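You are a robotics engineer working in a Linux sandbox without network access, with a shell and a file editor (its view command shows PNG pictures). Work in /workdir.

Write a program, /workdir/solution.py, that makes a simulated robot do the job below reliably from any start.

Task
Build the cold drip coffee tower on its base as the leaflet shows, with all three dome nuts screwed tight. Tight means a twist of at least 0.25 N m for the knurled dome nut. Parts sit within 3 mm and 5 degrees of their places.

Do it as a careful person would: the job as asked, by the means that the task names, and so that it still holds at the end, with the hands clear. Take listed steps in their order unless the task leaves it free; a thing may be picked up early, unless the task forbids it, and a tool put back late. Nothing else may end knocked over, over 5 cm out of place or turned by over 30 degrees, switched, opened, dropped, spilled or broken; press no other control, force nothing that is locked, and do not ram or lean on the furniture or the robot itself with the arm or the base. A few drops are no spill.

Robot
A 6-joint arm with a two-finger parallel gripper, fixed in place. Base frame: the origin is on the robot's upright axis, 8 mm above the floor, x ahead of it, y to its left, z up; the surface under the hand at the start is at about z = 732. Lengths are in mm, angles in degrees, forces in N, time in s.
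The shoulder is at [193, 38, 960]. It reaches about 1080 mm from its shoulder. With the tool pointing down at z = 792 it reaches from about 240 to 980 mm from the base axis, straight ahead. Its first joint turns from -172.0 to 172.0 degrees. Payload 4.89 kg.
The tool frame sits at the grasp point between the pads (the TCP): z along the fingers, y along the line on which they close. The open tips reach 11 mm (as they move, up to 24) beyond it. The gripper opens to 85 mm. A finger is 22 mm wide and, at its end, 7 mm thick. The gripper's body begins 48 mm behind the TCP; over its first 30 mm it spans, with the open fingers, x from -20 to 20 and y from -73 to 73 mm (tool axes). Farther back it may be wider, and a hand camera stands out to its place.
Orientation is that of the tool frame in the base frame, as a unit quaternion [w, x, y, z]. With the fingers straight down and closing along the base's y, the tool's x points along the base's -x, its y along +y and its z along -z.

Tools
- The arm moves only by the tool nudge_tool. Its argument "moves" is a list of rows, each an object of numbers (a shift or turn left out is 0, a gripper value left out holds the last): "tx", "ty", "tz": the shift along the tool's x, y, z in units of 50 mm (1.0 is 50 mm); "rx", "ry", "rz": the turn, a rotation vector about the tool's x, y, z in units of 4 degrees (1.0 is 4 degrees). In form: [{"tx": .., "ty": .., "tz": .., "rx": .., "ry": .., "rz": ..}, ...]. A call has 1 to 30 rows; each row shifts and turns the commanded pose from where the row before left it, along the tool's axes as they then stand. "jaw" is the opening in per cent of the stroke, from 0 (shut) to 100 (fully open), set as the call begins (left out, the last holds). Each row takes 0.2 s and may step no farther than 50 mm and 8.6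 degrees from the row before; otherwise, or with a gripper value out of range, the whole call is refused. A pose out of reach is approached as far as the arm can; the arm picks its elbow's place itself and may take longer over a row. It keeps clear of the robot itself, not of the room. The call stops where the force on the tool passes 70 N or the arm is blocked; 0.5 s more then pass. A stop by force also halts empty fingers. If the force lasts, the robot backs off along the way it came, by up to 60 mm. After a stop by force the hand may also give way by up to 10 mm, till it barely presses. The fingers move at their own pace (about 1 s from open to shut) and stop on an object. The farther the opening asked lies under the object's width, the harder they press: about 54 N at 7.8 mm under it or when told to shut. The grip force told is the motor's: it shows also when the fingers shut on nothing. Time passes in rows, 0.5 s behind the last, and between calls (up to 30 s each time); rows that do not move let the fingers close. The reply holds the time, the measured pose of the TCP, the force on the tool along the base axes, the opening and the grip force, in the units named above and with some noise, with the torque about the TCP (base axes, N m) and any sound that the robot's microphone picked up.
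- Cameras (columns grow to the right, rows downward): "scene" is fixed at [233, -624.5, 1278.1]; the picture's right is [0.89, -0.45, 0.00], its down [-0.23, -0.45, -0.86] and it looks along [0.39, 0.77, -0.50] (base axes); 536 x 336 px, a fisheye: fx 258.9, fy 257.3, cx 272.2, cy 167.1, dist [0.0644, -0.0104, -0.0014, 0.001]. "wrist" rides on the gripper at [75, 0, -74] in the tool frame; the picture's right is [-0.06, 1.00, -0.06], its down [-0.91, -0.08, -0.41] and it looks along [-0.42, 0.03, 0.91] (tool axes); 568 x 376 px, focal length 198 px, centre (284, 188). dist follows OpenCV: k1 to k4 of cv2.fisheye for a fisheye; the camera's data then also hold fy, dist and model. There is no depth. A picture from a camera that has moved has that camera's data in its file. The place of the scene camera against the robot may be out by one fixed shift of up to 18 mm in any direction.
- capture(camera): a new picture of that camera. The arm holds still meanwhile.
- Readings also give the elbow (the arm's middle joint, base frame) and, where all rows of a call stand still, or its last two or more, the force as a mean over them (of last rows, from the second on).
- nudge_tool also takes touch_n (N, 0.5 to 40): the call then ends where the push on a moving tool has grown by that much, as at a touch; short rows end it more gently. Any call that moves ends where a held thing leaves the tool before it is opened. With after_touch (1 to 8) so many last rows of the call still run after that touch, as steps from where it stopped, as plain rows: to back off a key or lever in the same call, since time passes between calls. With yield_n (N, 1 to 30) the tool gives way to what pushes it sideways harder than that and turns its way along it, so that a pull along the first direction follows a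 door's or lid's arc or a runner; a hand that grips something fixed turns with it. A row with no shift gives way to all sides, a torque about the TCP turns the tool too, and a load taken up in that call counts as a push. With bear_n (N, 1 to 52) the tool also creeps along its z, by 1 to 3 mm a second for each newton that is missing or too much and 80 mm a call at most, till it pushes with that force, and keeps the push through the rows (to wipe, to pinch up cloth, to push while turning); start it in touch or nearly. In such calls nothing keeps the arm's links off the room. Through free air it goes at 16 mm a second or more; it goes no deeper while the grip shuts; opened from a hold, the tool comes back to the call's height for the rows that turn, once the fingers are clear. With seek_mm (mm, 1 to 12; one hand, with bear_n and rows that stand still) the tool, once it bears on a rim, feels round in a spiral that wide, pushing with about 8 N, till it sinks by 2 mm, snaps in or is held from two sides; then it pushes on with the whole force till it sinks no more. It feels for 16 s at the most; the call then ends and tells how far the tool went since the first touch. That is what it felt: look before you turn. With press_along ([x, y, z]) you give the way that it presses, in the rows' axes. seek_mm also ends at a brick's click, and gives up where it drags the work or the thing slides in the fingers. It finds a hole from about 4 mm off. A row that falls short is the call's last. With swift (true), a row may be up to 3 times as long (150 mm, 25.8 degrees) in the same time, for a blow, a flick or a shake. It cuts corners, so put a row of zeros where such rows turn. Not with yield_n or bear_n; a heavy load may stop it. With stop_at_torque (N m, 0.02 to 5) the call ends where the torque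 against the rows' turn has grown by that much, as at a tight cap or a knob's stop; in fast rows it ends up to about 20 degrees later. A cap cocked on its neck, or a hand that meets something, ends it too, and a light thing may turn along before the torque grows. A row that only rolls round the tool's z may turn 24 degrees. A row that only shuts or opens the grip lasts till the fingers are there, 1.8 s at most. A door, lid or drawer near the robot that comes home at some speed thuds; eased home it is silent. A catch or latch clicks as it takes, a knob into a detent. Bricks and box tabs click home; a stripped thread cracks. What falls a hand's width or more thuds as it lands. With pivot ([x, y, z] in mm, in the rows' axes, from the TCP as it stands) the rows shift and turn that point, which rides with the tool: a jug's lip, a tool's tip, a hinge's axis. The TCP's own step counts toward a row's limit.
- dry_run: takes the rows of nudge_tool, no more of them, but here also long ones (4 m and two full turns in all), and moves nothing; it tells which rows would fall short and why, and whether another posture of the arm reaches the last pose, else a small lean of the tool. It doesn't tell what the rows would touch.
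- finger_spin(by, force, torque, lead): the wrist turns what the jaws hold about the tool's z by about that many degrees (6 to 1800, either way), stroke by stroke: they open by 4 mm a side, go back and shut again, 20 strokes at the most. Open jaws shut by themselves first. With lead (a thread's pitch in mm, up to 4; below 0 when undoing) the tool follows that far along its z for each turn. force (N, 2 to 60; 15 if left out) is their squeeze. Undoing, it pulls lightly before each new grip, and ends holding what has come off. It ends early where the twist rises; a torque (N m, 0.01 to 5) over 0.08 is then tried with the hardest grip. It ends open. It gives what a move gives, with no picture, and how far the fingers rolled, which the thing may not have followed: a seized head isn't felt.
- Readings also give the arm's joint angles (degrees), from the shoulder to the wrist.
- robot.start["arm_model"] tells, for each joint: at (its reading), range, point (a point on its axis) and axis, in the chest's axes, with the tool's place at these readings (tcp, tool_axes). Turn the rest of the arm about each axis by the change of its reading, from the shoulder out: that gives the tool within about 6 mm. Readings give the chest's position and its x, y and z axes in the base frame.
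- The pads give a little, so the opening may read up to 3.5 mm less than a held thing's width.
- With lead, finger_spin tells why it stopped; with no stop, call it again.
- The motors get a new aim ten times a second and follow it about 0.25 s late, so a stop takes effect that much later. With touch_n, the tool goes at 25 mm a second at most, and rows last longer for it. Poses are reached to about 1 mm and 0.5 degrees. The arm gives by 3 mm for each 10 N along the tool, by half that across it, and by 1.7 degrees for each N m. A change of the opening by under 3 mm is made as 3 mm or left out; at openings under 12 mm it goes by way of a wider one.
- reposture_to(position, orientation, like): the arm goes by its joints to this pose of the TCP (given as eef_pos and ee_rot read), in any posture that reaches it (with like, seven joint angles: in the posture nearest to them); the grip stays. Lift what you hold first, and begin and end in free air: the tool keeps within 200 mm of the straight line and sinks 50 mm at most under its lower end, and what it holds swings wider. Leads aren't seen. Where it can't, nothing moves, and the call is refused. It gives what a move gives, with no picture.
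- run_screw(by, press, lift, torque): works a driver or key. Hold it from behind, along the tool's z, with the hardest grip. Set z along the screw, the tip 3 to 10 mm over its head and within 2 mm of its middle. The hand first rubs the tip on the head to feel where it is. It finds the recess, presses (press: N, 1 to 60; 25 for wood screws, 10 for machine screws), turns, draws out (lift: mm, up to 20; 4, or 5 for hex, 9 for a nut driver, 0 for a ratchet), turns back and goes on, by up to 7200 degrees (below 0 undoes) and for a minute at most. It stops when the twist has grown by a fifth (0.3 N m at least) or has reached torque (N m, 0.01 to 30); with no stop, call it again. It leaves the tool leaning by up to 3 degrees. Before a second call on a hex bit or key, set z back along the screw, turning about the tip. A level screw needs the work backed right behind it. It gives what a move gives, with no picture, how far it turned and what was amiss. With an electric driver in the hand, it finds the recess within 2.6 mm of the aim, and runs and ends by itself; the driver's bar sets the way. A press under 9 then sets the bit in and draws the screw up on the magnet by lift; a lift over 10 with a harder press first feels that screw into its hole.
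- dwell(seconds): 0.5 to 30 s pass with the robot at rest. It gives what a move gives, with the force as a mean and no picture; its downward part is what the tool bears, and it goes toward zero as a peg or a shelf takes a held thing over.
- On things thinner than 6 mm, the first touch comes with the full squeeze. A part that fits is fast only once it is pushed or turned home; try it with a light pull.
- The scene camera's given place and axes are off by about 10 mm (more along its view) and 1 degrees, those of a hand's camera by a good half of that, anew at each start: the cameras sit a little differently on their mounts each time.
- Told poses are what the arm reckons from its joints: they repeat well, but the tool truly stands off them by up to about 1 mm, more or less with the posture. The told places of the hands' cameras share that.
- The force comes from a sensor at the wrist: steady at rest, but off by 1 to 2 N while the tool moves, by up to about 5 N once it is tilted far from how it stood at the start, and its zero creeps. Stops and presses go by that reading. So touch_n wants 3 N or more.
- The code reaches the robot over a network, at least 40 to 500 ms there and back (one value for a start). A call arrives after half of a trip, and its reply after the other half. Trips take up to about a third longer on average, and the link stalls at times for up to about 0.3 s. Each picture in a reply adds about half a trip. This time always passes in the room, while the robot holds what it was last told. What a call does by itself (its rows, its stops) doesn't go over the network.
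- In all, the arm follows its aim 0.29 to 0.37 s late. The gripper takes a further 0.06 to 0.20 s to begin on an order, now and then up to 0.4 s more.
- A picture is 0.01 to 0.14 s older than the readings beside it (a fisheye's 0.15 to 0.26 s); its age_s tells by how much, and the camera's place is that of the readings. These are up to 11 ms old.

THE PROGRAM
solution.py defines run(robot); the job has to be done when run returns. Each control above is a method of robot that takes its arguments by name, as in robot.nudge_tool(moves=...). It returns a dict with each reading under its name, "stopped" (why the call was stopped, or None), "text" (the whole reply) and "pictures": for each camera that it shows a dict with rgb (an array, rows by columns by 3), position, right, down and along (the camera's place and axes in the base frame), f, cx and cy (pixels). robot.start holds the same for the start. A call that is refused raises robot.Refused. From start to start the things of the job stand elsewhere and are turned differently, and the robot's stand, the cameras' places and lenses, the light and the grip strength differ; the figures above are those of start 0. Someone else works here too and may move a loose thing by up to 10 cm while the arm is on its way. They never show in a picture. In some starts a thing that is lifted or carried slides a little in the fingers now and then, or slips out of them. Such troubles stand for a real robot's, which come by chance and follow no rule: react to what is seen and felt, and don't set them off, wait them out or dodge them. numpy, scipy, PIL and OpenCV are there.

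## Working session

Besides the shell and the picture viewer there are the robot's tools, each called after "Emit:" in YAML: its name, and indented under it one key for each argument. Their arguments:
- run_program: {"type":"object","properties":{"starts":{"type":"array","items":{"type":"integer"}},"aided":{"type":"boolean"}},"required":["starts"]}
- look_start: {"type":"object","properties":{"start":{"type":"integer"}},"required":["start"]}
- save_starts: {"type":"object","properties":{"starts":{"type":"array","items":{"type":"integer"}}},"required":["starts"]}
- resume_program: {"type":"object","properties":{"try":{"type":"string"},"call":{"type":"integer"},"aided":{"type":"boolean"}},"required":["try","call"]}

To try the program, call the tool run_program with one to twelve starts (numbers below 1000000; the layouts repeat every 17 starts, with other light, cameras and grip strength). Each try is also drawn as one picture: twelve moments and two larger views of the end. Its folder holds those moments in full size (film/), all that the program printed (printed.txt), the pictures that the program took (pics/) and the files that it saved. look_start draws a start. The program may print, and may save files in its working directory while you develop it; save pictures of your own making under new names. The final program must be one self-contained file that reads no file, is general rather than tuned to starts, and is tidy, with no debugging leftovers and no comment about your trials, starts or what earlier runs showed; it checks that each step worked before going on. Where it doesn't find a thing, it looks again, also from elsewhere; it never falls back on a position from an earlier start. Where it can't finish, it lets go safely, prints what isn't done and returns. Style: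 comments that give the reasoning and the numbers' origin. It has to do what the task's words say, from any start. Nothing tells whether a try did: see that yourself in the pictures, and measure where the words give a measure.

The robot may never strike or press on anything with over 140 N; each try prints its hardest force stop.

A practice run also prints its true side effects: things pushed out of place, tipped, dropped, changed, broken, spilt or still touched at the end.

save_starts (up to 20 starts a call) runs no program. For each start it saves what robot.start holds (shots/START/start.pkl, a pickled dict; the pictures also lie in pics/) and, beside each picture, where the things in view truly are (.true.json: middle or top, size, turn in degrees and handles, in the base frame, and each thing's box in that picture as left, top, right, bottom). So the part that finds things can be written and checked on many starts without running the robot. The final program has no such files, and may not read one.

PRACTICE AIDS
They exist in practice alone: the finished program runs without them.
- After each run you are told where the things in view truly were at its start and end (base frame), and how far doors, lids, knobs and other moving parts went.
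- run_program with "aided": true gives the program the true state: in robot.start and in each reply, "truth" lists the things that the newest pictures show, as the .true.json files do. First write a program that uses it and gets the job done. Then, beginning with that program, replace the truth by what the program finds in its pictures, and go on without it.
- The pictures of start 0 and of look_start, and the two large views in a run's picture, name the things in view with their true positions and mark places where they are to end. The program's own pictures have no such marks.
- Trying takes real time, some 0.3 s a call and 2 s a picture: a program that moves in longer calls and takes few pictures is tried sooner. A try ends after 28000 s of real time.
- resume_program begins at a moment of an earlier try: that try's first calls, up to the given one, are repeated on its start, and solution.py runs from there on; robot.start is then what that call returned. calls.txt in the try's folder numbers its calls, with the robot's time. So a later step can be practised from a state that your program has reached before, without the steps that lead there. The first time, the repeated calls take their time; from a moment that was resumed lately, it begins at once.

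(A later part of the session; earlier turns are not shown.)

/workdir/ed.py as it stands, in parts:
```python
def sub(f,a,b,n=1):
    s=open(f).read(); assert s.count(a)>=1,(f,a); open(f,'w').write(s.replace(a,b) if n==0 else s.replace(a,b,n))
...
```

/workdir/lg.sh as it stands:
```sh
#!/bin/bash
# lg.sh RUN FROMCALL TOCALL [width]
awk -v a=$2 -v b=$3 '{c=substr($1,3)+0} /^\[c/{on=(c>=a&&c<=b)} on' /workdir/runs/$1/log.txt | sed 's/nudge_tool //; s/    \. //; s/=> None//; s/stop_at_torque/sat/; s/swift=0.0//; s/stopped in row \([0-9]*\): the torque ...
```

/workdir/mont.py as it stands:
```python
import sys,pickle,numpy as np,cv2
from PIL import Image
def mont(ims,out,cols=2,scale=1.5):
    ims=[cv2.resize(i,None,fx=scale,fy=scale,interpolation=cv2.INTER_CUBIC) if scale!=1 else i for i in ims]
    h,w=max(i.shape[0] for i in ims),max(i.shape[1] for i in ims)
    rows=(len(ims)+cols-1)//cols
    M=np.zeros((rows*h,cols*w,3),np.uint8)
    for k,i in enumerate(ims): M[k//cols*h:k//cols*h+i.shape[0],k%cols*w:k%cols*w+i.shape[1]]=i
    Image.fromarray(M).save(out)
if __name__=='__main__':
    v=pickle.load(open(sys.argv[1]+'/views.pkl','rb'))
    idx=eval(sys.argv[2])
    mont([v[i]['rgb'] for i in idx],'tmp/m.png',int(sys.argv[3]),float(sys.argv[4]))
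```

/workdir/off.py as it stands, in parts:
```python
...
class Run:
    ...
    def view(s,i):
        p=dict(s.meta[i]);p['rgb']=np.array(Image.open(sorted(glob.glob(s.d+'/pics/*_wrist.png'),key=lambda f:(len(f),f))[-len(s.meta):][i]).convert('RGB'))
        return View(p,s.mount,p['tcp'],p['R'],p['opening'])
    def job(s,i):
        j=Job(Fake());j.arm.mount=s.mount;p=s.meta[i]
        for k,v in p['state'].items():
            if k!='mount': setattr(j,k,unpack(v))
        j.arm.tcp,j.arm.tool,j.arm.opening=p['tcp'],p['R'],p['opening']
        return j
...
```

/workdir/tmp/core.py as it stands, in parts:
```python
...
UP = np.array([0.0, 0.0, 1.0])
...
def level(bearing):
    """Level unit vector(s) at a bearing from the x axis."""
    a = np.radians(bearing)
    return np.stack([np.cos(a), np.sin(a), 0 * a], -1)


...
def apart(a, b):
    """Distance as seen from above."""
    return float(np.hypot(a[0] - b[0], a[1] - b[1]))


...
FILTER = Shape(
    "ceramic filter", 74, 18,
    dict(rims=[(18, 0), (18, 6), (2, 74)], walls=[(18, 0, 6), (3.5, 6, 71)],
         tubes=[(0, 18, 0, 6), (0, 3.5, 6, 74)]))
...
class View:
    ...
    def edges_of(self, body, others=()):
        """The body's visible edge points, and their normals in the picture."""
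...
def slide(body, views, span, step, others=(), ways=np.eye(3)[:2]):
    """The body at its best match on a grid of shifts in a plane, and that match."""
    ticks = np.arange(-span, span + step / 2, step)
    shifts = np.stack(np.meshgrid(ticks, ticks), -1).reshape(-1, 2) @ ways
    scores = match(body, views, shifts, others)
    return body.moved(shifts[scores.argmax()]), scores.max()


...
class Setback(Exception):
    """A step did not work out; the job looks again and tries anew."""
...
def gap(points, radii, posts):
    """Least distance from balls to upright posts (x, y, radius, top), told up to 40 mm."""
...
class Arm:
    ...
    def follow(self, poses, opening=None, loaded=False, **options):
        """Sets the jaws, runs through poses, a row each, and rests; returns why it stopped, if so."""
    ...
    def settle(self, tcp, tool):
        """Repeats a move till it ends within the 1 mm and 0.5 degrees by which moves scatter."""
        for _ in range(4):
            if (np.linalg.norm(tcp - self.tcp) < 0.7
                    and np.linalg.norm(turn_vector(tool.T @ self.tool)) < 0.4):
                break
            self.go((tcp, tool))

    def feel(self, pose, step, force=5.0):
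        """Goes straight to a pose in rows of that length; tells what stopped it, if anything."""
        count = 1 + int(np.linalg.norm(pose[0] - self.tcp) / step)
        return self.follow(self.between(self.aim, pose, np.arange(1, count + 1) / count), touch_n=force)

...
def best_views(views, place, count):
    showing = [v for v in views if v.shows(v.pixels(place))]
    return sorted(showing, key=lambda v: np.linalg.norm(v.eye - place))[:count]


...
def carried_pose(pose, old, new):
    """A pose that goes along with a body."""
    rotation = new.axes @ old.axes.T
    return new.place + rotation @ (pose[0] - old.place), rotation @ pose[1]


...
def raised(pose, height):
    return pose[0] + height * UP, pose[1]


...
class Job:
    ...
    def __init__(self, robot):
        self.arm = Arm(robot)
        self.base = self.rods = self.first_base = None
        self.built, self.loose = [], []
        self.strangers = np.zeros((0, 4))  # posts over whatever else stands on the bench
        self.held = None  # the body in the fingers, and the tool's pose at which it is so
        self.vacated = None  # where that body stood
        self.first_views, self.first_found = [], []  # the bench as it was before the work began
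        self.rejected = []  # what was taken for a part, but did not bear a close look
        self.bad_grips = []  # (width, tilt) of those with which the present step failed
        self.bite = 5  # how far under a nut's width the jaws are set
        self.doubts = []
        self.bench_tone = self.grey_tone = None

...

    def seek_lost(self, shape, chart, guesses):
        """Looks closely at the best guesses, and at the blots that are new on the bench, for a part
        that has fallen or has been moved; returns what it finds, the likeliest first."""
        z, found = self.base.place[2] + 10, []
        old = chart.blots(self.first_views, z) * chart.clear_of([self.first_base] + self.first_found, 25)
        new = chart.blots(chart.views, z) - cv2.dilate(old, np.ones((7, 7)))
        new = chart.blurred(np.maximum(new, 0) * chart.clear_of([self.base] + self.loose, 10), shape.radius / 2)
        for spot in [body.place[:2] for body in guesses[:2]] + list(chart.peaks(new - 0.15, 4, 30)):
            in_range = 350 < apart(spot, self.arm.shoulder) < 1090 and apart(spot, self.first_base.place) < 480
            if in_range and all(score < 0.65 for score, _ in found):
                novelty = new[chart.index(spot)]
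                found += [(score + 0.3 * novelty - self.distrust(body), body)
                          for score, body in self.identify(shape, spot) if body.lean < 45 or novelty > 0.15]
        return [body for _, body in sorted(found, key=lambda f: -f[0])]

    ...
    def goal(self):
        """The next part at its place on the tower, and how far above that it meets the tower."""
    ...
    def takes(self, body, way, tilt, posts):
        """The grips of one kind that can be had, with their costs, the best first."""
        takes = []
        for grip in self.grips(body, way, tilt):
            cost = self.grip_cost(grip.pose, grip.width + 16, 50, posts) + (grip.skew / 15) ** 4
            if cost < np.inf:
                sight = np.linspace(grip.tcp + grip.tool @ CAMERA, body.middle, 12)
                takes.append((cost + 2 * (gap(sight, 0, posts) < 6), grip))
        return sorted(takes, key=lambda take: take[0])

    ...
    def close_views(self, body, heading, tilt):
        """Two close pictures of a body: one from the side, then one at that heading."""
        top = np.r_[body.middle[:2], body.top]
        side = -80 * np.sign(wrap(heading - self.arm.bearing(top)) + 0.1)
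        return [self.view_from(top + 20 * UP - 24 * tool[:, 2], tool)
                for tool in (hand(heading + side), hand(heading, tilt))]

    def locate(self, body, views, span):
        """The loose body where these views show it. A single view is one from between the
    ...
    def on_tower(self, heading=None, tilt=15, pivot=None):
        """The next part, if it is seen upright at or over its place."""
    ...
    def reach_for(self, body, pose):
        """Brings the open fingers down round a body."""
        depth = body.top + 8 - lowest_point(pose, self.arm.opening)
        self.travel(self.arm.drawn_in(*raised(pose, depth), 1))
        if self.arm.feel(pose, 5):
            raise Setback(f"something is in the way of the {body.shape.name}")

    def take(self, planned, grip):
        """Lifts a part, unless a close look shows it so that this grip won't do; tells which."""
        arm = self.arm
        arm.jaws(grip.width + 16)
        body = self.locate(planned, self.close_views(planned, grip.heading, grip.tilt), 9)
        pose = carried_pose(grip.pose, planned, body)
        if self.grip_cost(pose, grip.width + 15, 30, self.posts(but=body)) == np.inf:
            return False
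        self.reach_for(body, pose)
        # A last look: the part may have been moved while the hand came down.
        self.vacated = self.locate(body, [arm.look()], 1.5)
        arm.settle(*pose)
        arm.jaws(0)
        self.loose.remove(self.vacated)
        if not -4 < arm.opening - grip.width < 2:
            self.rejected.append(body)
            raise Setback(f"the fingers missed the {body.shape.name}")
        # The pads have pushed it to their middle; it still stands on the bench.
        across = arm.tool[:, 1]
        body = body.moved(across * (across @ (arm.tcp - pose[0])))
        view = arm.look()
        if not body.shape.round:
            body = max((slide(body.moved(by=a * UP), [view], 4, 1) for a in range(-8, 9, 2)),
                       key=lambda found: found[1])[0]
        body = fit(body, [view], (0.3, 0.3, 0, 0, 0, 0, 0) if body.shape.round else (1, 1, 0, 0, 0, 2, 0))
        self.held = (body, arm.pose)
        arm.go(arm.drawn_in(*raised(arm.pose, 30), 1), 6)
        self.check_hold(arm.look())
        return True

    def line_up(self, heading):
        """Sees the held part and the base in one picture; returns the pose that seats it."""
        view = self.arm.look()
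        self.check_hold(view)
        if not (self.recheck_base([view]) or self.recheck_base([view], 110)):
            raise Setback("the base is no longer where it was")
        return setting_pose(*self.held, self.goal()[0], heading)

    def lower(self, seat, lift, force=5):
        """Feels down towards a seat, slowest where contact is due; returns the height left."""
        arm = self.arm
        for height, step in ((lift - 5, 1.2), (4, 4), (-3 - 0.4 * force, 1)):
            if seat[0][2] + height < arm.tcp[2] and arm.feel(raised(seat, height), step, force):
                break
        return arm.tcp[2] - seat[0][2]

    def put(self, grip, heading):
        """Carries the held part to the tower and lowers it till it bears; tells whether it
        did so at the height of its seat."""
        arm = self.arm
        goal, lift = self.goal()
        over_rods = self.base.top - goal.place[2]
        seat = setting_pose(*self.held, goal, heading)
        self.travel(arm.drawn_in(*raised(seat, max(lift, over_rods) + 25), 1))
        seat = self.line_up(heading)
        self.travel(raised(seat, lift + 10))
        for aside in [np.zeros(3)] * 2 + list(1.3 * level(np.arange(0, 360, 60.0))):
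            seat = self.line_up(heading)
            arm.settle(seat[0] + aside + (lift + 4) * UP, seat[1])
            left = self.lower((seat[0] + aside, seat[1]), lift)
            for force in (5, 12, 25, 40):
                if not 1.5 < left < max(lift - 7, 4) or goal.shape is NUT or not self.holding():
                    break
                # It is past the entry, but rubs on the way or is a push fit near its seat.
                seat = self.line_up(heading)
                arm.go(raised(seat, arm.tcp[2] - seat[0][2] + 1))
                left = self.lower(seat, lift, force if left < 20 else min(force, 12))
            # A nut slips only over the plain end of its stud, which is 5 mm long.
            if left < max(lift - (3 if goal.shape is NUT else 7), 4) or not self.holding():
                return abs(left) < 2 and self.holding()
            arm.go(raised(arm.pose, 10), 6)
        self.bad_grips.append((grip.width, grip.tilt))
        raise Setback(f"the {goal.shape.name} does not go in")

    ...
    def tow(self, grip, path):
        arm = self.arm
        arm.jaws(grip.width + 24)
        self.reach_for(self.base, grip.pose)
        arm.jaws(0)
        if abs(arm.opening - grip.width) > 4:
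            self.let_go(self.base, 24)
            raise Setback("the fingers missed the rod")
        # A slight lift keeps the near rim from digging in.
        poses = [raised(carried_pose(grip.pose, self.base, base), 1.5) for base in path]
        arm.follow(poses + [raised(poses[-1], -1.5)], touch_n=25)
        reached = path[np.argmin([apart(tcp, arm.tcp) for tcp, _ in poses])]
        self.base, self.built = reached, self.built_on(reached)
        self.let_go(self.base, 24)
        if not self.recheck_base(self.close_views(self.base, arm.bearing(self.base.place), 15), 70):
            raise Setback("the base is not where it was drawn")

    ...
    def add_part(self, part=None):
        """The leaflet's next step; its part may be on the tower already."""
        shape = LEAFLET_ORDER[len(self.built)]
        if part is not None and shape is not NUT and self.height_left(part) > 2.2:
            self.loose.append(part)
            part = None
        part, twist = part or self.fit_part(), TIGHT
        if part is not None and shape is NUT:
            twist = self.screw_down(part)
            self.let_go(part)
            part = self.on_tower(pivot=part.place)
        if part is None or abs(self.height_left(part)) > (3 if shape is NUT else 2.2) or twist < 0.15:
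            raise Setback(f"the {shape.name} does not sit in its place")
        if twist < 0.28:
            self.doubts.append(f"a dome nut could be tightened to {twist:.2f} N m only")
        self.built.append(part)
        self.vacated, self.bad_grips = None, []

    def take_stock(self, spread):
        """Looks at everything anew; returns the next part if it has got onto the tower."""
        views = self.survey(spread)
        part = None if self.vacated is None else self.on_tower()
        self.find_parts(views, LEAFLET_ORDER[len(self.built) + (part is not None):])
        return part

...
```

```bash
cd /workdir && ./lg.sh 031_start49 358 400 190 | grep -v "MARK\|seen?"; echo; ./lg.sh 031_start44 448 461 170 | grep -v "MARK\|recheck"; ./lg.sh 031_start44 526 552 170 | grep -v "MARK"
```

```text
[c358 p131 t711] identify => ((0.52 water vessel@[906.81 179.19 736.77] lean0.0 err[-0.2 0.2 -0.2] tilt0)) 
[c358 p131 t711] set_down 
[c358 p131 t711] set_aside (water vessel@[ 829.94 -258.74 737.05] lean0.0 err[ -77.1 -437.7 0. ] tilt0 (39)) 
[c358 p131 t711] plan_tow => (0 grip(h44 t45 w19.4) (39)) 
[c359 p131 t724] moves=2 jaw=51.03 -> [901.5 182.7 860.9] F [0.1 -0.8 -0.2] T [0.16 -0.06 0.01] o 43.8 0.1 
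[c360 p131 t731] moves=27 -> [897.6 -201.5 989.8] F [-1.5 -1.4 -3.1] T [0.41 -0.39 0.02] o 43.8 0.1 
[c361 p131 t737] moves=30 touch_n=5.0 -> [897.4 -201.4 841.2] F [-1.6 -1.3 -3.2] T [0.4 -0.43 0.02] o 43.8 0.0 
[c362 p131 t739] moves=4 touch_n=5.0 -> [897.4 -201.5 826.2] F [-1.4 -1.2 -3.0] T [0.37 -0.37 0.03] o 43.8 0.0 
[c363 p131 t741] moves=2 jaw=0.0 -> [897.2 -201.3 826.4] F [-3.6 -0.6 -2.8] T [0.56 -0.25 0.26] o 19.2 42.8 
[c364 p131 t744] moves=30 touch_n=25.0 -> [859.2 -211.6 826.3] F [-12.1 -2.6 -3.3] T [0.44 -0.18 0.27] o 18.9 42.5 TOUCH 14
[c365 p131 t746] moves=2 jaw=50.41 -> [859.2 -211.7 826.3] F [-1.4 -1.9 -3.2] T [0.44 -0.44 0.08] o 42.3 0.0 
[c366 p131 t750] moves=16 -> [860.4 -209.9 990.8] F [-1.3 -1.6 -3.7] T [0.44 -0.49 0.04] o 42.3 0.1 
[c367 p131 t755] moves=22 -> [907.6 -149.5 1001.3] F [0.3 -0.6 -0.4] T [0.1 0.01 0.0] o 42.3 0.1 
[c369 p132 t759] moves=14 -> [901.5 -149.5 1000.4] F [0.2 -1.1 -0.8] T [0.2 -0.03 0.02] o 42.3 0.1 
[c370 p133 t759] recheck_base => True base@[ 915.17 -152.17 737.14] lean0.0 yaw-11.47 err[ 0.2 -0.2 0.1] tilt0 m0.70
[c370 p133 t759] tow 
[c370 p133 t759] plan_tow => (0 grip(h29 t45 w19.4) (33)) 
[c371 p133 t767] moves=2 jaw=51.03 -> [901.5 -149.5 1000.2] F [0.2 -1.1 -1.0] T [0.21 -0.05 0.04] o 42.3 0.0 
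[c372 p133 t770] moves=11 -> [859.7 -210.0 987.8] F [-1.6 -2.0 -2.7] T [0.41 -0.46 0.12] o 42.3 0.1 
[c373 p133 t777] moves=30 touch_n=5.0 -> [860.3 -210.5 839.5] F [-1.4 -1.7 -2.9] T [0.39 -0.46 0.08] o 42.3 0.0 
[c374 p133 t778] moves=4 touch_n=5.0 -> [860.0 -210.1 824.6] F [-1.6 -1.7 -2.7] T [0.38 -0.46 0.08] o 42.3 0.1 
[c375 p133 t780] moves=2 jaw=0.0 -> [859.8 -209.8 824.7] F [-2.5 -0.4 -2.6] T [0.48 -0.41 0.21] o 19.2 43.3 
[c376 p133 t783] moves=30 touch_n=25.0 -> [836.1 -214.5 824.9] F [-13.9 -3.8 -2.7] T [0.38 -0.28 0.08] o 18.9 43.0 TOUCH 10
[c377 p133 t785] moves=2 jaw=50.41 -> [836.1 -214.6 824.9] F [-1.2 -1.8 -2.9] T [0.38 -0.46 0.09] o 42.3 0.1 
[c378 p133 t789] moves=17 -> [838.7 -212.2 991.0] F [-1.8 -1.8 -3.1] T [0.37 -0.52 0.09] o 42.3 0.1 
[c379 p133 t794] moves=21 -> [897.0 -162.6 1001.8] F [0.0 -0.7 -0.3] T [0.12 -0.01 0.01] o 42.3 0.0 
[c381 p134 t798] moves=14 -> [890.2 -162.3 999.9] F [0.1 -0.9 -0.8] T [0.18 -0.07 0.01] o 42.3 0.1 
[c382 p135 t798] recheck_base => True base@[ 899.88 -164.28 737.26] lean0.0 yaw-20.10 err[-0.1 0.7 0.3] tilt0 m0.72
[c382 p135 t798] tow 
[c382 p135 t798] plan_tow => (0 grip(h20 t45 w19.4) (24)) 
[c383 p135 t804] moves=2 jaw=51.03 -> [890.3 -162.2 999.7] F [-0.2 -1.1 -0.8] T [0.21 -0.09 0.02] o 42.3 0.0 
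[c384 p135 t807] moves=11 -> [836.3 -213.9 988.3] F [-1.6 -1.7 -2.5] T [0.32 -0.47 0.11] o 42.3 0.0 
[c385 p135 t814] moves=30 touch_n=5.0 -> [836.2 -213.6 840.1] F [-1.6 -1.7 -2.6] T [0.35 -0.47 0.11] o 42.3 0.0 
[c386 p135 t815] moves=4 touch_n=5.0 -> [836.5 -213.4 825.3] F [-1.2 -1.7 -2.6] T [0.35 -0.46 0.12] o 42.3 0.1 
[c387 p135 t817] moves=2 jaw=0.0 -> [836.4 -213.3 825.3] F [-1.4 -2.0 -2.2] T [0.38 -0.43 0.11] o 19.2 42.7 
[c388 p135 t819] moves=26 touch_n=25.0 -> [818.2 -216.3 825.7] F [-8.0 -2.8 -2.7] T [0.36 -0.41 -0.01] o 18.9 42.9 TOUCH 9
[c389 p135 t821] moves=2 jaw=50.41 -> [818.2 -216.4 825.7] F [-1.3 -1.7 -3.1] T [0.35 -0.5 0.13] o 42.3 0.0 
[c390 p135 t826] moves=17 -> [819.2 -214.9 991.1] F [-1.0 -1.9 -2.9] T [0.36 -0.45 0.14] o 42.3 0.1 
[c391 p135 t830] moves=21 -> [882.5 -172.9 1001.4] F [0.4 -0.4 -0.5] T [0.08 0.04 0.0] o 42.3 0.0 
[c393 p136 t834] moves=14 -> [877.4 -171.7 1000.1] F [-0.2 -0.9 -1.0] T [0.18 -0.12 0.0] o 42.3 0.0 
[c394 p137 t834] recheck_base => True base@[ 887.56 -173.43 737.12] lean0.0 yaw-25.96 err[-0.4 -0.4 0.1] tilt0 m0.71
[c394 p137 t834] tow 
[c394 p137 t834] plan_tow => (0 grip(h14 t45 w19.4) (21)) 
[c395 p137 t841] moves=2 jaw=51.03 -> [877.4 -171.5 999.9] F [0.0 -0.9 -0.9] T [0.18 -0.09 -0.01] o 42.3 0.0 
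[c396 p137 t844] moves=10 -> [819.7 -215.8 989.0] F [-1.4 -1.7 -2.6] T [0.33 -0.5 0.13] o 42.3 0.1 
[c397 p137 t851] moves=30 touch_n=5.0 -> [819.3 -215.2 840.3] F [-1.3 -2.4 -2.1] T [0.39 -0.43 0.2] o 42.3 0.0 
[c398 p137 t852] moves=4 touch_n=5.0 -> [819.2 -215.5 825.3] F [-1.3 -2.2 -2.4] T [0.36 -0.43 0.2] o 42.3 0.0 
[c399 p137 t854] moves=2 jaw=0.0 -> [819.2 -215.6 825.4] F [-1.7 -2.3 -2.4] T [0.12 -0.4 0.31] o 19.2 42.8 
[c400 p137 t856] moves=23 touch_n=25.0 -> [813.0 -216.9 825.5] F [-9.9 -4.2 -2.5] T [0.43 -0.37 0.44] o 18.9 42.9 TOUCH 6

[c448 p125 t953] moves=3 -> [725.2 157.6 767.0] F [2.1 -0.7 1.2] T [0.09 0.29 0.02] o 38.9 0.1 
[c449 p125 t954] moves=3 -> [725.2 157.6 767.0] F [2.0 -0.8 1.3] T [0.11 0.28 0.02] o 38.9 0.1 
[c450 p125 t955] moves=3 -> [725.1 157.5 767.0] F [1.2 -0.4 1.0] T [0.05 0.16 0.02] o 38.9 0.1 
[c451 p125 t957] moves=2 jaw=0.0 -> [725.1 157.5 767.1] F [1.3 -0.1 1.1] T [0.03 0.19 0.02] o 23.8 57.1 
[c453 p126 t960] moves=8 -> [724.8 157.5 797.5] F [2.2 -0.5 0.7] T [0.07 0.3 0.01] o 23.8 57.7 
[c454 p127 t960] check_hold dome nut@[724.91 157.55 771.53] lean0.0 err[ 0.9 -0.5 1.5] tilt0 m0.71 intool [-0. -0.1 26. ]
[c454 p127 t960] take => True grip(h8 t0 w23.3)
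[c455 p127 t964] moves=15 -> [796.2 53.7 985.9] F [1.7 0.5 0.4] T [-0.07 0.24 0.03] o 23.8 57.2 
[c456 p128 t964] check_hold dome nut@[796.36 53.58 959.93] lean0.3 err[ 1.4 -0.4 0.9] tilt0 m0.63 intool [-0. -0.1 26. ]
[c457 p128 t966] moves=3 -> [795.5 54.9 970.9] F [2.5 -0.5 -0.1] T [0.07 0.34 0.02] o 23.8 57.8 
[c458 p129 t966] check_hold dome nut@[795.56 54.99 944.93] lean0.2 err[ 0.6 -0. 0.9] tilt0 m0.59 intool [-0. -0.1 26. ]
[c459 p129 t968] moves=3 -> [796.2 54.1 965.5] F [2.1 -0.4 0.7] T [0.07 0.28 0.02] o 23.8 57.1 
[c460 p129 t969] moves=3 -> [796.2 54.4 965.3] F [2.0 -0.1 0.8] T [0.03 0.26 0.02] o 23.8 57.4 
[c461 p129 t972] moves=9 touch_n=5.0 -> [796.0 54.5 956.2] F [-0.2 0.4 1.5] T [0.03 0.26 0.03] o 23.8 57.4 TOUCH 9
[c461 p129 t972] lower => 8.48 
[c461 p129 t972] put => False 
[c527 p147 t1136] moves=11 -> [845.8 15.8 1030.7] F [1.6 -0.5 1.4] T [0.06 0.2 0.0] o 14.0 0.1 
[c528 p148 t1136] recheck_base => True base@[819.17 16.63 740.63] lean0.0 yaw39.69 err[ 0.2 -0.4 0.6] tilt0 m0.56
[c528 p148 t1136] survey (1) => (17) 
 base base@[819.17 16.63 740.63] lean0.0 yaw39.69 err[ 0.2 -0.4 0.6] tilt0 k0.954 mount [ 3.29 -1.58 -1.25 0.13 0.38 0.14]
[c529 p148 t1151] moves=30 -> [760.4 38.5 1030.5] F [2.7 0.7 1.2] T [-0.08 0.36 0.0] o 14.0 0.0 
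[c530 p148 t1153] moves=4 -> [760.6 38.4 998.6] F [1.7 0.1 1.1] T [-0.01 0.21 0.01] o 14.0 0.0 
[c532 p149 t1157] moves=14 -> [754.0 38.4 998.9] F [1.7 -0.2 0.8] T [0.05 0.23 0.01] o 14.0 0.0 
[c533 p150 t1157] recheck_base => True base@[819.22 16.79 740.75] lean0.0 yaw39.81 err[ 0.2 -0.2 0.7] tilt0 m0.61
[c533 p150 t1157] seen? dome nut@[759.55 38.3 923.92] lean0.1 err[0.6 0.3 0.9] tilt0 m0.54
[c533 p150 t1157] on_tower => dome nut@[759.55 38.3 923.92] lean0.1 err[0.6 0.3 0.9] tilt0 rel [-33.53 57.26 191.95] off [-0.45 -0.25 2.14]
[c533 p150 t1157] find_parts 
 lid@[532.68 -70.28 740.71] lean0.0 err[0.7 0.7 0.7] tilt0
 water vessel@[629.68 72.72 740.71] lean0.0 err[ 0.7 -0.3 0.7] tilt0
[c534 p150 t1165] moves=2 jaw=37.94 -> [754.0 38.4 998.9] F [1.1 -1.1 0.9] T [0.18 0.16 0.04] o 32.0 0.0 
[c535 p150 t1170] moves=22 -> [759.6 38.0 976.8] F [1.5 0.3 1.8] T [-0.05 0.2 0.02] o 32.0 0.0 
[c536 p150 t1172] moves=6 touch_n=5.0 -> [759.8 38.0 952.0] F [2.0 0.4 1.2] T [-0.07 0.27 0.01] o 32.0 0.1 
[c537 p150 t1174] moves=2 jaw=16.26 -> [759.6 37.6 952.2] F [1.5 -2.4 1.1] T [-0.08 0.27 0.01] o 24.1 49.1 
[c538 p150 t1178] moves=15 swift=1.0 sat=0.12 -> [759.6 38.2 951.1] F [1.8 -0.4 1.7] T [-0.01 0.18 0.0] o 24.1 48.7 
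[c539 p150 t1182] moves=16 swift=1.0 jaw=37.94 -> [759.5 38.2 951.1] F [1.2 0.0 1.3] T [-0.01 0.14 0.01] o 32.8 0.0 
[c540 p150 t1184] moves=2 jaw=16.14 -> [759.3 38.0 951.2] F [0.3 -1.1 1.3] T [-0.02 0.17 0.01] o 23.0 49.1 
[c541 p150 t1186] moves=2 -> [759.3 38.0 951.2] F [-1.2 -3.2 11.7] T [0.05 0.24 0.03] o 23.0 48.9 
[c542 p150 t1189] moves=30 sat=0.12 -> [759.1 38.0 951.0] F [5.5 -1.6 0.8] T [0.14 0.31 -0.11] o 23.0 49.1 TORQ 13
[c543 p150 t1190] moves=3 swift=1.0 jaw=37.94 -> [760.0 38.0 950.8] F [1.7 -0.1 0.4] T [0.01 0.22 0.0] o 32.4 0.0 
[c544 p150 t1192] moves=2 jaw=16.02 -> [759.2 38.2 951.0] F [-1.3 0.9 1.5] T [-0.06 0.4 0.06] o 23.0 52.2 
[c545 p150 t1193] moves=2 -> [759.2 38.2 951.0] F [-3.8 0.5 8.7] T [0.0 0.0 -0.02] o 23.0 51.5 
[c546 p150 t1195] moves=2 -> [759.2 38.2 950.9] F [-5.6 1.1 13.5] T [-0.18 -0.04 0.21] o 23.0 51.9 
[c547 p150 t1196] moves=2 -> [759.2 38.2 950.8] F [-2.3 -0.2 11.3] T [0.07 0.42 0.27] o 23.0 51.7 
[c548 p150 t1197] moves=2 -> [759.2 38.2 950.8] F [-6.5 0.4 15.6] T [-0.05 0.06 0.46] o 23.0 51.6 
[c549 p150 t1198] moves=2 -> [759.2 38.2 950.7] F [-5.6 0.5 14.1] T [-0.15 -0.05 0.54] o 23.0 52.0 
[c549 p150 t1198] tighten => 0.46 
[c550 p150 t1200] moves=2 -> [759.3 38.3 950.7] F [-4.2 -0.2 6.2] T [0.26 0.16 0.27] o 23.0 51.7 
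[c551 p150 t1201] moves=2 -> [759.5 38.3 950.8] F [-1.8 -0.2 1.6] T [-0.11 0.2 0.31] o 23.0 51.3 
[c552 p150 t1202] moves=3 swift=1.0 jaw=37.94 -> [759.9 38.2 950.9] F [2.7 0.7 1.4] T [-0.08 0.35 0.0] o 32.0 0.0 
[c552 p150 t1202] screw_down => 0.46 
```

```bash
cd /workdir && grep "recheck_base" runs/031_start44/log.txt | tail -22 | cut -c1-130; sed -n '486,494p' runs/031_start44/calls.txt | cut -c1-400; cat runs/031_start44/printed.txt
```

```text
[c291 p100 t582] recheck_base  => True base@[846.05  16.87 740.69] lean0.0 yaw22.27 err[ 1.1 -0.1  0.7] tilt0 m0.55
[c307 p106 t612] recheck_base  => True base@[845.78  16.71 740.7 ] lean0.0 yaw22.33 err[ 0.8 -0.3  0.7] tilt0 m0.64
[c309 p107 t613] recheck_base  => True base@[845.58  16.56 740.69] lean0.0 yaw22.23 err[ 0.6 -0.4  0.7] tilt0 m0.60
[c319 p109 t631] recheck_base  => True base@[846.11  17.04 740.69] lean0.0 yaw22.20 err[1.1 0.  0.7] tilt0 m0.53
[c363 p111 t753] recheck_base  => True base@[845.98  17.18 740.75] lean0.1 yaw22.24 err[1.  0.2 0.7] tilt0 m0.61
[c377 p117 t780] recheck_base  => True base@[845.69  16.93 740.69] lean0.0 yaw22.23 err[ 0.7 -0.1  0.7] tilt0 m0.67
[c379 p118 t782] recheck_base  => True base@[846.08  16.95 740.68] lean0.0 yaw22.44 err[ 1.1 -0.1  0.7] tilt0 m0.73
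[c390 p120 t802] recheck_base  => True base@[845.86  16.97 740.72] lean0.0 yaw22.70 err[ 0.9 -0.   0.7] tilt0 m0.64
[c438 p122 t932] recheck_base  => True base@[845.64  15.71 740.71] lean0.1 yaw22.15 err[ 0.6 -0.3  0.7] tilt0 m0.59
[c456 p128 t964] recheck_base  => True base@[845.98  16.13 740.69] lean0.0 yaw22.30 err[1.  0.1 0.7] tilt0 m0.69
[c458 p129 t966] recheck_base  => True base@[845.95  15.95 740.69] lean0.0 yaw22.32 err[ 0.9 -0.   0.7] tilt0 m0.71
[c467 p131 t982] recheck_base  => True base@[845.45  15.75 740.71] lean0.0 yaw21.85 err[ 0.5 -0.3  0.7] tilt0 m0.61
[c528 p148 t1136] recheck_base  => True base@[819.17  16.63 740.63] lean0.0 yaw39.69 err[ 0.2 -0.4  0.6] tilt0 m0.56
[c533 p150 t1157] recheck_base  => True base@[819.22  16.79 740.75] lean0.0 yaw39.81 err[ 0.2 -0.2  0.7] tilt0 m0.61
[c558 p152 t1214] recheck_base  => True base@[819.16  16.85 740.77] lean0.0 yaw40.03 err[ 0.2 -0.2  0.8] tilt0 m0.64
[c572 p158 t1242] recheck_base  => True base@[819.29  16.86 740.71] lean0.0 yaw40.56 err[ 0.3 -0.1  0.7] tilt0 m0.66
[c574 p159 t1244] recheck_base  => True base@[819.49  16.61 740.71] lean0.0 yaw41.09 err[ 0.5 -0.4  0.7] tilt0 m0.69
[c584 p161 t1263] recheck_base  => True base@[819.34  16.71 740.68] lean0.0 yaw41.12 err[ 0.3 -0.3  0.7] tilt0 m0.60
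[c624 p180 t1341] recheck_base  => True base@[819.33  16.8  740.87] lean0.0 yaw39.80 err[ 0.3 -0.2  0.9] tilt0 m0.63
[c645 p188 t1394] recheck_base  => True base@[819.33  17.26 740.71] lean0.0 yaw40.39 err[0.3 0.3 0.7] tilt0 m0.67
[c647 p189 t1396] recheck_base  => True base@[819.3   16.93 740.7 ] lean0.0 yaw40.84 err[ 0.3 -0.1  0.7] tilt0 m0.64
[c657 p191 t1414] recheck_base  => True base@[819.56  16.69 740.69] lean0.0 yaw40.68 err[ 0.6 -0.3  0.7] tilt0 m0.59
486 1044.8 s nudge_tool
487 1049.0 s nudge_tool
488 1054.2 s nudge_tool
489 1056.0 s nudge_tool
490 1061.9 s nudge_tool
491 1063.1 s nudge_tool
492 1068.5 s nudge_tool
493 1070.1 s nudge_tool
494 1072.5 s nudge_tool
Setback: the fingers have lost the nut
Setback: the lid is not where it was seen
The tower is built.
built 14 calls 658 pics 192 clock 1419 cpu 125 MB 436
```

```bash
cd /workdir && grep -H "touch_n=25" runs/02[3-9]*/log.txt runs/03*/log.txt | grep " o 1[678]\.\| o 19\." | sed 's/runs.//; s/.log.txt//; s/nudge_tool//; s/stopped in row \([0-9]*\).*/TOUCH \1/; s/  */ /g' | cut -c1-170; python3 - <<'E'
from off import *
r=Run('031_start49')
mont([r.view(i).rgb for i in (133,135,139,141)],'tmp/m.png',2,1)
E
```

```text
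028_start21:[c391 p146 t867] . moves=29 touch_n=25.0 -> [805.9, -43.2, 817.8] F [11.2, 6.9, -0.1] T [0.25, -0.21, 0.06] o 18.0 65.7 
028_start28:[c293 p102 t614] . moves=30 touch_n=25.0 -> [804.4, -236.1, 828.2] F [3.8, 0.2, -7.7] T [0.52, -0.44, 0.3] o 17.9 79.7 
028_start28:[c294 p102 t618] . moves=14 touch_n=25.0 -> [758.8, -252.7, 828.2] F [3.7, -0.3, -0.3] T [0.24, 0.43, 0.11] o 17.9 79.6 
028_start29:[c528 p198 t1148] . moves=14 touch_n=25.0 -> [811.3, -125.2, 819.0] F [3.1, -0.4, -0.7] T [0.15, 0.03, 0.12] o 16.0 39.5 
028_start29:[c674 p230 t1488] . moves=30 touch_n=25.0 -> [800.2, -2.2, 820.3] F [2.8, -4.4, -1.4] T [0.31, -0.04, 0.2] o 16.0 38.8 
028_start29:[c675 p230 t1489] . moves=2 touch_n=25.0 -> [800.1, -2.2, 820.3] F [2.3, -3.3, 0.2] T [0.07, -0.04, 0.07] o 16.0 38.5 
028_start29:[c750 p243 t1677] . moves=5 touch_n=25.0 -> [826.1, -97.2, 820.0] F [2.3, 2.7, 3.3] T [0.22, 0.14, 0.21] o 16.3 38.2 
028_start29:[c943 p294 t2145] . moves=17 touch_n=25.0 -> [682.9, 26.8, 821.4] F [2.3, -6.4, 0.0] T [0.2, -0.12, 0.05] o 16.3 38.7 
028_start29:[c994 p315 t2301] . moves=11 touch_n=25.0 -> [673.2, 56.2, 822.0] F [2.7, -6.9, 2.3] T [0.24, -0.27, 0.1] o 16.3 38.9 
028_start29:[c1046 p336 t2469] . moves=11 touch_n=25.0 -> [649.5, 74.8, 821.0] F [3.5, -6.0, -0.4] T [0.2, -0.17, 0.17] o 16.3 38.5 
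028_start29:[c1097 p357 t2631] . moves=11 touch_n=25.0 -> [619.5, 83.5, 819.5] F [2.1, -3.4, -1.4] T [0.15, -0.32, 0.24] o 16.3 38.8 
028_start32:[c392 p134 t819] . moves=30 touch_n=25.0 -> [791.1, -237.8, 825.6] F [13.3, 8.0, -5.1] T [0.17, -0.42, 0.04] o 18.6 92.6 
028_start32:[c393 p134 t822] . moves=11 touch_n=25.0 -> [758.4, -250.4, 825.6] F [14.3, 6.2, -1.7] T [0.48, -0.11, 0.34] o 18.6 93.1 
028_start33:[c295 p102 t582] . moves=30 touch_n=25.0 -> [818.7, -88.0, 818.6] F [6.7, -2.6, -5.3] T [-0.21, -0.2, -0.29] o 17.8 31.0 
028_start33:[c296 p102 t585] . moves=8 touch_n=25.0 -> [796.4, -79.1, 818.7] F [5.8, -2.3, -1.3] T [-0.12, -0.26, -0.2] o 17.8 30.9 
029_start21:[c336 p122 t756] . moves=29 touch_n=25.0 -> [876.3, 1.5, 818.0] F [-7.6, -4.9, 0.1] T [0.21, -0.04, 0.01] o 18.0 66.2 TOUCH 8
029_start21:[c348 p124 t794] . moves=29 touch_n=25.0 -> [817.3, -48.0, 817.5] F [-8.1, -5.4, 0.0] T [0.15, -0.06, 0.32] o 18.0 66.5 TOUCH 24
029_start21:[c360 p126 t829] . moves=8 touch_n=25.0 -> [805.1, -49.6, 817.4] F [10.5, 5.5, -3.0] T [-0.06, -0.49, 0.41] o 18.0 66.0 
029_start29:[c340 p126 t679] . moves=14 touch_n=25.0 -> [809.5, -125.2, 819.5] F [2.7, -0.8, -1.1] T [0.12, -0.1, 0.14] o 16.0 38.9 
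029_start33:[c290 p102 t585] . moves=30 touch_n=25.0 -> [819.3, -87.6, 819.8] F [7.7, -3.3, -1.6] T [-0.19, -0.22, -0.25] o 17.8 30.9 
029_start33:[c291 p102 t587] . moves=8 touch_n=25.0 -> [797.0, -78.4, 819.6] F [8.4, -3.4, 0.7] T [-0.15, -0.26, -0.17] o 17.8 30.6 
029_start36:[c292 p100 t588] . moves=14 touch_n=25.0 -> [786.0, -114.4, 830.3] F [7.1, -3.0, 1.1] T [-0.21, -0.38, -0.18] o 18.0 58.2 
029_start38:[c347 p120 t857] . moves=29 touch_n=25.0 -> [805.4, -45.7, 818.8] F [9.5, 4.9, 0.9] T [0.01, 0.17, 0.04] o 17.5 45.9 
029_start39:[c676 p235 t1603] . moves=26 touch_n=25.0 -> [689.5, -9.4, 835.6] F [-1.0, -2.8, 0.6] T [0.46, -0.7, -0.68] o 17.9 78.3 
029_start40:[c333 p121 t759] . moves=14 touch_n=25.0 -> [807.6, -66.2, 831.2] F [7.2, 8.7, 4.3] T [0.07, -0.17, 0.19] o 18.0 51.5 
031_start45:[c290 p99 t599] . moves=30 touch_n=25.0 -> [802.8, -234.2, 825.7] F [0.9, -0.1, -3.8] T [0.09, -0.14, 0.02] o 17.5 50.1 
031_start45:[c291 p99 t602] . moves=14 touch_n=25.0 -> [758.0, -250.9, 825.8] F [3.1, -0.4, 0.2] T [0.17, -0.06, 0.19] o 17.5 50.1 
031_start46:[c291 p101 t549] . moves=14 touch_n=25.0 -> [812.0, -125.1, 820.6] F [9.2, 0.0, 2.7] T [-0.32, 0.09, -0.1] o 16.4 90.0 
031_start49:[c364 p131 t744] . moves=30 touch_n=25.0 -> [859.2, -211.6, 826.3] F [-12.1, -2.6, -3.3] T [0.44, -0.18, 0.27] o 18.9 42.5 TOUCH 14
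031_start49:[c376 p133 t783] . moves=30 touch_n=25.0 -> [836.1, -214.5, 824.9] F [-13.9, -3.8, -2.7] T [0.38, -0.28, 0.08] o 18.9 43.0 TOUCH 10
031_start49:[c388 p135 t819] . moves=26 touch_n=25.0 -> [818.2, -216.3, 825.7] F [-8.0, -2.8, -2.7] T [0.36, -0.41, -0.01] o 18.9 42.9 TOUCH 9
031_start49:[c400 p137 t856] . moves=23 touch_n=25.0 -> [813.0, -216.9, 825.5] F [-9.9, -4.2, -2.5] T [0.43, -0.37, 0.44] o 18.9 42.9 TOUCH 6
031_start49:[c412 p139 t893] . moves=23 touch_n=25.0 -> [796.1, -219.7, 826.6] F [-15.0, -0.2, -2.8] T [0.1, -0.23, 0.44] o 18.9 42.7 TOUCH 8
031_start49:[c459 p158 t1004] . moves=20 touch_n=25.0 -> [791.7, -224.2, 825.1] F [-10.5, -4.1, -2.1] T [0.3, -0.31, 0.52] o 19.2 43.0 TOUCH 7
031_start49:[c471 p160 t1039] . moves=17 touch_n=25.0 -> [786.1, -227.2, 827.0] F [-8.0, -6.1, -2.3] T [0.41, -0.33, 0.55] o 18.9 42.6 TOUCH 6
031_start49:[c483 p162 t1074] . moves=14 touch_n=25.0 -> [775.9, -231.2, 825.4] F [-13.1, -3.7, -2.2] T [0.42, -0.33, 0.58] o 19.2 42.6 TOUCH 6
031_start49:[c495 p164 t1110] . moves=11 touch_n=25.0 -> [771.8, -233.8, 826.6] F [-6.4, -3.3, -2.6] T [0.42, -0.49, 0.53] o 18.9 42.5 TOUCH 6
031_start49:[c507 p166 t1145] . moves=11 touch_n=25.0 -> [744.2, -227.5, 825.2] F [-1.9, -1.1, -2.3] T [0.08, -0.43, 0.03] o 18.9 42.8 TOUCH 11
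031_start50:[c514 p195 t1068] . moves=30 touch_n=25.0 -> [821.0, -86.5, 818.9] F [3.9, -3.0, 0.0] T [0.14, -0.03, 0.22] o 18.1 92.8 
031_start50:[c515 p195 t1071] . moves=8 touch_n=25.0 -> [798.5, -77.6, 818.8] F [4.4, -3.2, 3.6] T [0.15, 0.03, 0.19] o 18.1 92.7 
031_start51:[c435 p156 t874] . moves=17 touch_n=25.0 -> [805.9, -119.2, 815.5] F [6.6, -1.9, -0.8] T [-0.1, -0.28, -0.24] o 17.3 70.5 
031_start53:[c290 p99 t564] . moves=14 touch_n=25.0 -> [785.6, -116.4, 829.5] F [3.4, -0.2, 1.5] T [-0.15, 0.56, -0.3] o 17.9 68.7 
```

View /workdir/tmp/m.png

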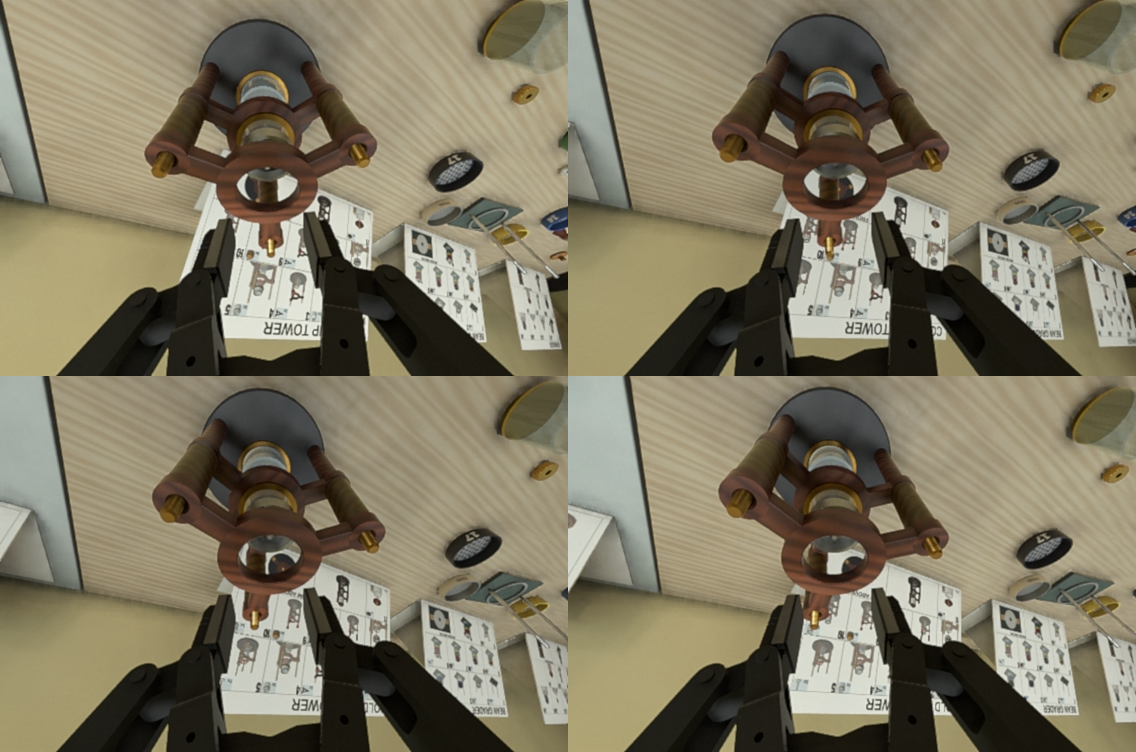

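```bash
cd /workdir && cat ed.py traces.py && cp -r src tmp/src_031 && python3 - <<'E'
from ed import *
sub(E,'''        for aside in [np.zeros(3)] * 2 + list(1.3 * level(np.arange(0, 360, 60.0))):
            seat = self.line_up(heading)
            arm.settle(seat[0] + aside + (lift + 4) * UP, seat[1])
            left = self.lower((seat[0] + aside, seat[1]), lift)
            for force in (5, 12, 25, 40):''','''        for attempt, aside in enumerate([np.zeros(3)] * 2 + list(1.3 * level(np.arange(0, 360, 60.0)))):
            # The filter may be a push fit from the cylinder's mouth on, which takes up to 10 N.
            least = 5 if goal.shape is not FILTER else 28 if attempt else 16
            seat = self.line_up(heading)
            arm.settle(seat[0] + aside + (lift + 4) * UP, seat[1])
            left = self.lower((seat[0] + aside, seat[1]), lift, least)
            for force in (5, 12, 25, 40):''')
sub(E,'''left = self.lower(seat, lift, force if left < 20 else min(force, 12))''','''left = self.lower(seat, lift, force if left < 20 else min(force, 12) + least - 5)''')
sub(E,'''        # A slight lift keeps the near rim from digging in.
        poses = [raised(carried_pose(grip.pose, self.base, base), 1.5) for base in path]
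        arm.follow(poses + [raised(poses[-1], -1.5)], touch_n=25)''','''        # The near rim would dig in, unless the hand bears its share: some 10 N, or 3 mm of give.
        poses = [raised(carried_pose(grip.pose, self.base, base), 4) for base in path]
        arm.follow(poses + [raised(poses[-1], -4)], touch_n=35)''')
sub(E,'''        body = self.locate(planned, self.close_views(planned, grip.heading, grip.tilt), 9)
''','''        views = self.close_views(planned, grip.heading, grip.tilt)
        body = self.locate(planned, views, 9)
        if self.forget_gone([b for b in self.loose if 0 < apart(b.place, body.place) < 160], views):
            raise Setback(f"a part next to the {body.shape.name} has been moved")
''')
sub(E,'''        if self.arm.feel(pose, 5):
''','''        if self.arm.feel(pose, 5):
            self.blocked.append(pose)
''')
sub(E,'''        self.vacated, self.bad_grips = None, []''','''        self.vacated, self.bad_grips, self.blocked = None, [], []''')
sub(E,'''        part = None if self.vacated is None else self.on_tower()
''','''        part = None if self.vacated is None else self.on_tower()
        self.forget_gone(self.loose, views)
''')
sub(D,'''        self.bite = 5''','''        self.blocked = []  # the tool's poses that the present step could not get to
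        self.bite = 5''')
sub(D,'''                takes.append((cost + 2 * (gap(sight, 0, posts) < 6), grip))''','''                cost += 5 * sum((tool[:, 1] @ grip.tool[:, 1]) ** 4
                                for tcp, tool in self.blocked if apart(tcp, grip.tcp) < 20)
                takes.append((cost + 2 * (gap(sight, 0, posts) < 6), grip))''')
sub(D,'''    def seek_lost(self''','''    def forget_gone(self, parts, views):
        """Forgets those loose parts whose places the views show bare, and returns them. A part
        that is still there matches 0.3 or more, the bare bench about 0.1."""
        gone = []
        for body in parts:
            near, others = best_views(views, body.middle, 4), [b for b in self.near(body.place) if b is not body]
            if any(v.edges_of(body, others)[2] > 0.5 for v in near) and slide(body, near, 2, 1, others)[1] < 0.2:
                gone.append(body)
        self.loose = [body for body in self.loose if body not in gone]
        return gone

    def seek_lost(self''')
E
grep -n "MARK add_part" runs/031_start49/log.txt | sed -n 10,12p;  grep -n "MARK" runs/031_start52/log.txt | sed -n 7,8p; cat mk.py
```

```text
def sub(f,a,b,n=1):
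    s=open(f).read(); assert s.count(a)>=1,(f,a); open(f,'w').write(s.replace(a,b) if n==0 else s.replace(a,b,n))
def cut(f,a,b,new):
    s=open(f).read(); i=s.index(a); j=s.index(b,i) if b else len(s); open(f,'w').write(s[:i]+new+s[j:])
A,B,C,D,E='src/a_shapes.py','src/b_vision.py','src/c_arm.py','src/d_job.py','src/e_work.py'
_trace('survey', lambda j, a, r: '\n  base ' + _show(j.base) + ' k%.3f mount %s' % (j.base.scale, j.arm.mount.error))
_trace('find_parts', lambda j, a, r: ''.join('\n  ' + _show(b) for b in j.loose), False)
_trace('plan', args=False)
_trace('locate', args=False)
_trace('take', lambda j, a, r: _show(a[1]), False)
_trace('check_hold', lambda j, a, r: _show(j.in_hand()) + ' m%.2f' % match(j.in_hand(), [a[0]])[0] + ' intool %s' % ((j.in_hand().place - j.arm.tcp) @ j.arm.tool).round(1), False)
_trace('recheck_base', lambda j, a, r: _show(j.base) + ' m%.2f' % match(j.base, a[0], others=j.built + ([j.in_hand()] if j.held else []))[0], False)
_trace('lower', args=False)
_trace('on_tower', lambda j, a, r: ' rel %s off %s' % (j.base.inward(r.place), r.place - j.goal()[0].place) if r else '', False)
for _n in ('put', 'add_part', 'set_down', 'back_off', 'tighten', 'plan_tow', 'screw_down', 'tow', 'identify', 'seek_lost'): _trace(_n, args=False)
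for _n in ('make_way', 'set_aside'): _trace(_n)
_ps = plainly_seen
def plainly_seen(body, score, on_tower=False):
    _log('seen?', _show(body), 'm%.2f' % score); return _ps(body, score, on_tower)
395:[c303 p113 t597] MARK add_part 303 built 8
436:[c332 p123 t649] MARK add_part 332 built 9
564:[c453 p158 t971] MARK add_part 453 built 9
151:[c122 p47 t292] MARK add_part 122 built 3
166:[c134 p52 t316] MARK put 134 built 3
#!/usr/bin/env python3
"""mk.py [final] | [resume RUN CALL] [extra FILE]"""
import sys,glob,pickle,base64
a=sys.argv[1:]
s=''.join(open(f).read() for f in sorted(glob.glob('/workdir/src/[a-y]_*.py')))
if 'final' not in a:
    d=open('/workdir/src/z_dev.py').read().replace('#TRACES',open('/workdir/traces.py').read())
    if 'resume' in a:
        i=a.index('resume');m=pickle.load(open(glob.glob('/workdir/runs/'+a[i+1]+'*')[0]+'/marks.pkl','rb'))
        d=d.replace('_RESUME = None','_RESUME = %r'%base64.b64encode(pickle.dumps(m[int(a[i+2])])).decode())
    if 'extra' in a: d=d.replace('#EXTRA',open(a[a.index('extra')+1]).read())
    s+=d
compile(s,'solution.py','exec')
open('/workdir/solution.py','w').write(s);print(len(s.splitlines()),'lines')
```

```bash
cd /workdir && sed -i "s/'identify', 'seek_lost')/'identify', 'seek_lost', 'forget_gone')/" traces.py && python3 -c "import off" && python3 chk.py tmp/core.py; ./mk.py; python3 - <<'E'
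from off import *
r=Run('031_start37');j=r.job(40);views=[r.view(39),r.view(40)]
t=time.time();print([b.shape.name for b in j.forget_gone([b for b in j.loose if apart(b.place,j.arm.tcp)<160],views)],time.time()-t)
E
```

```text
undefined self in top
unused globals {'run'}
unused members set()
1935 lines
['water vessel'] 0.012863874435424805
```

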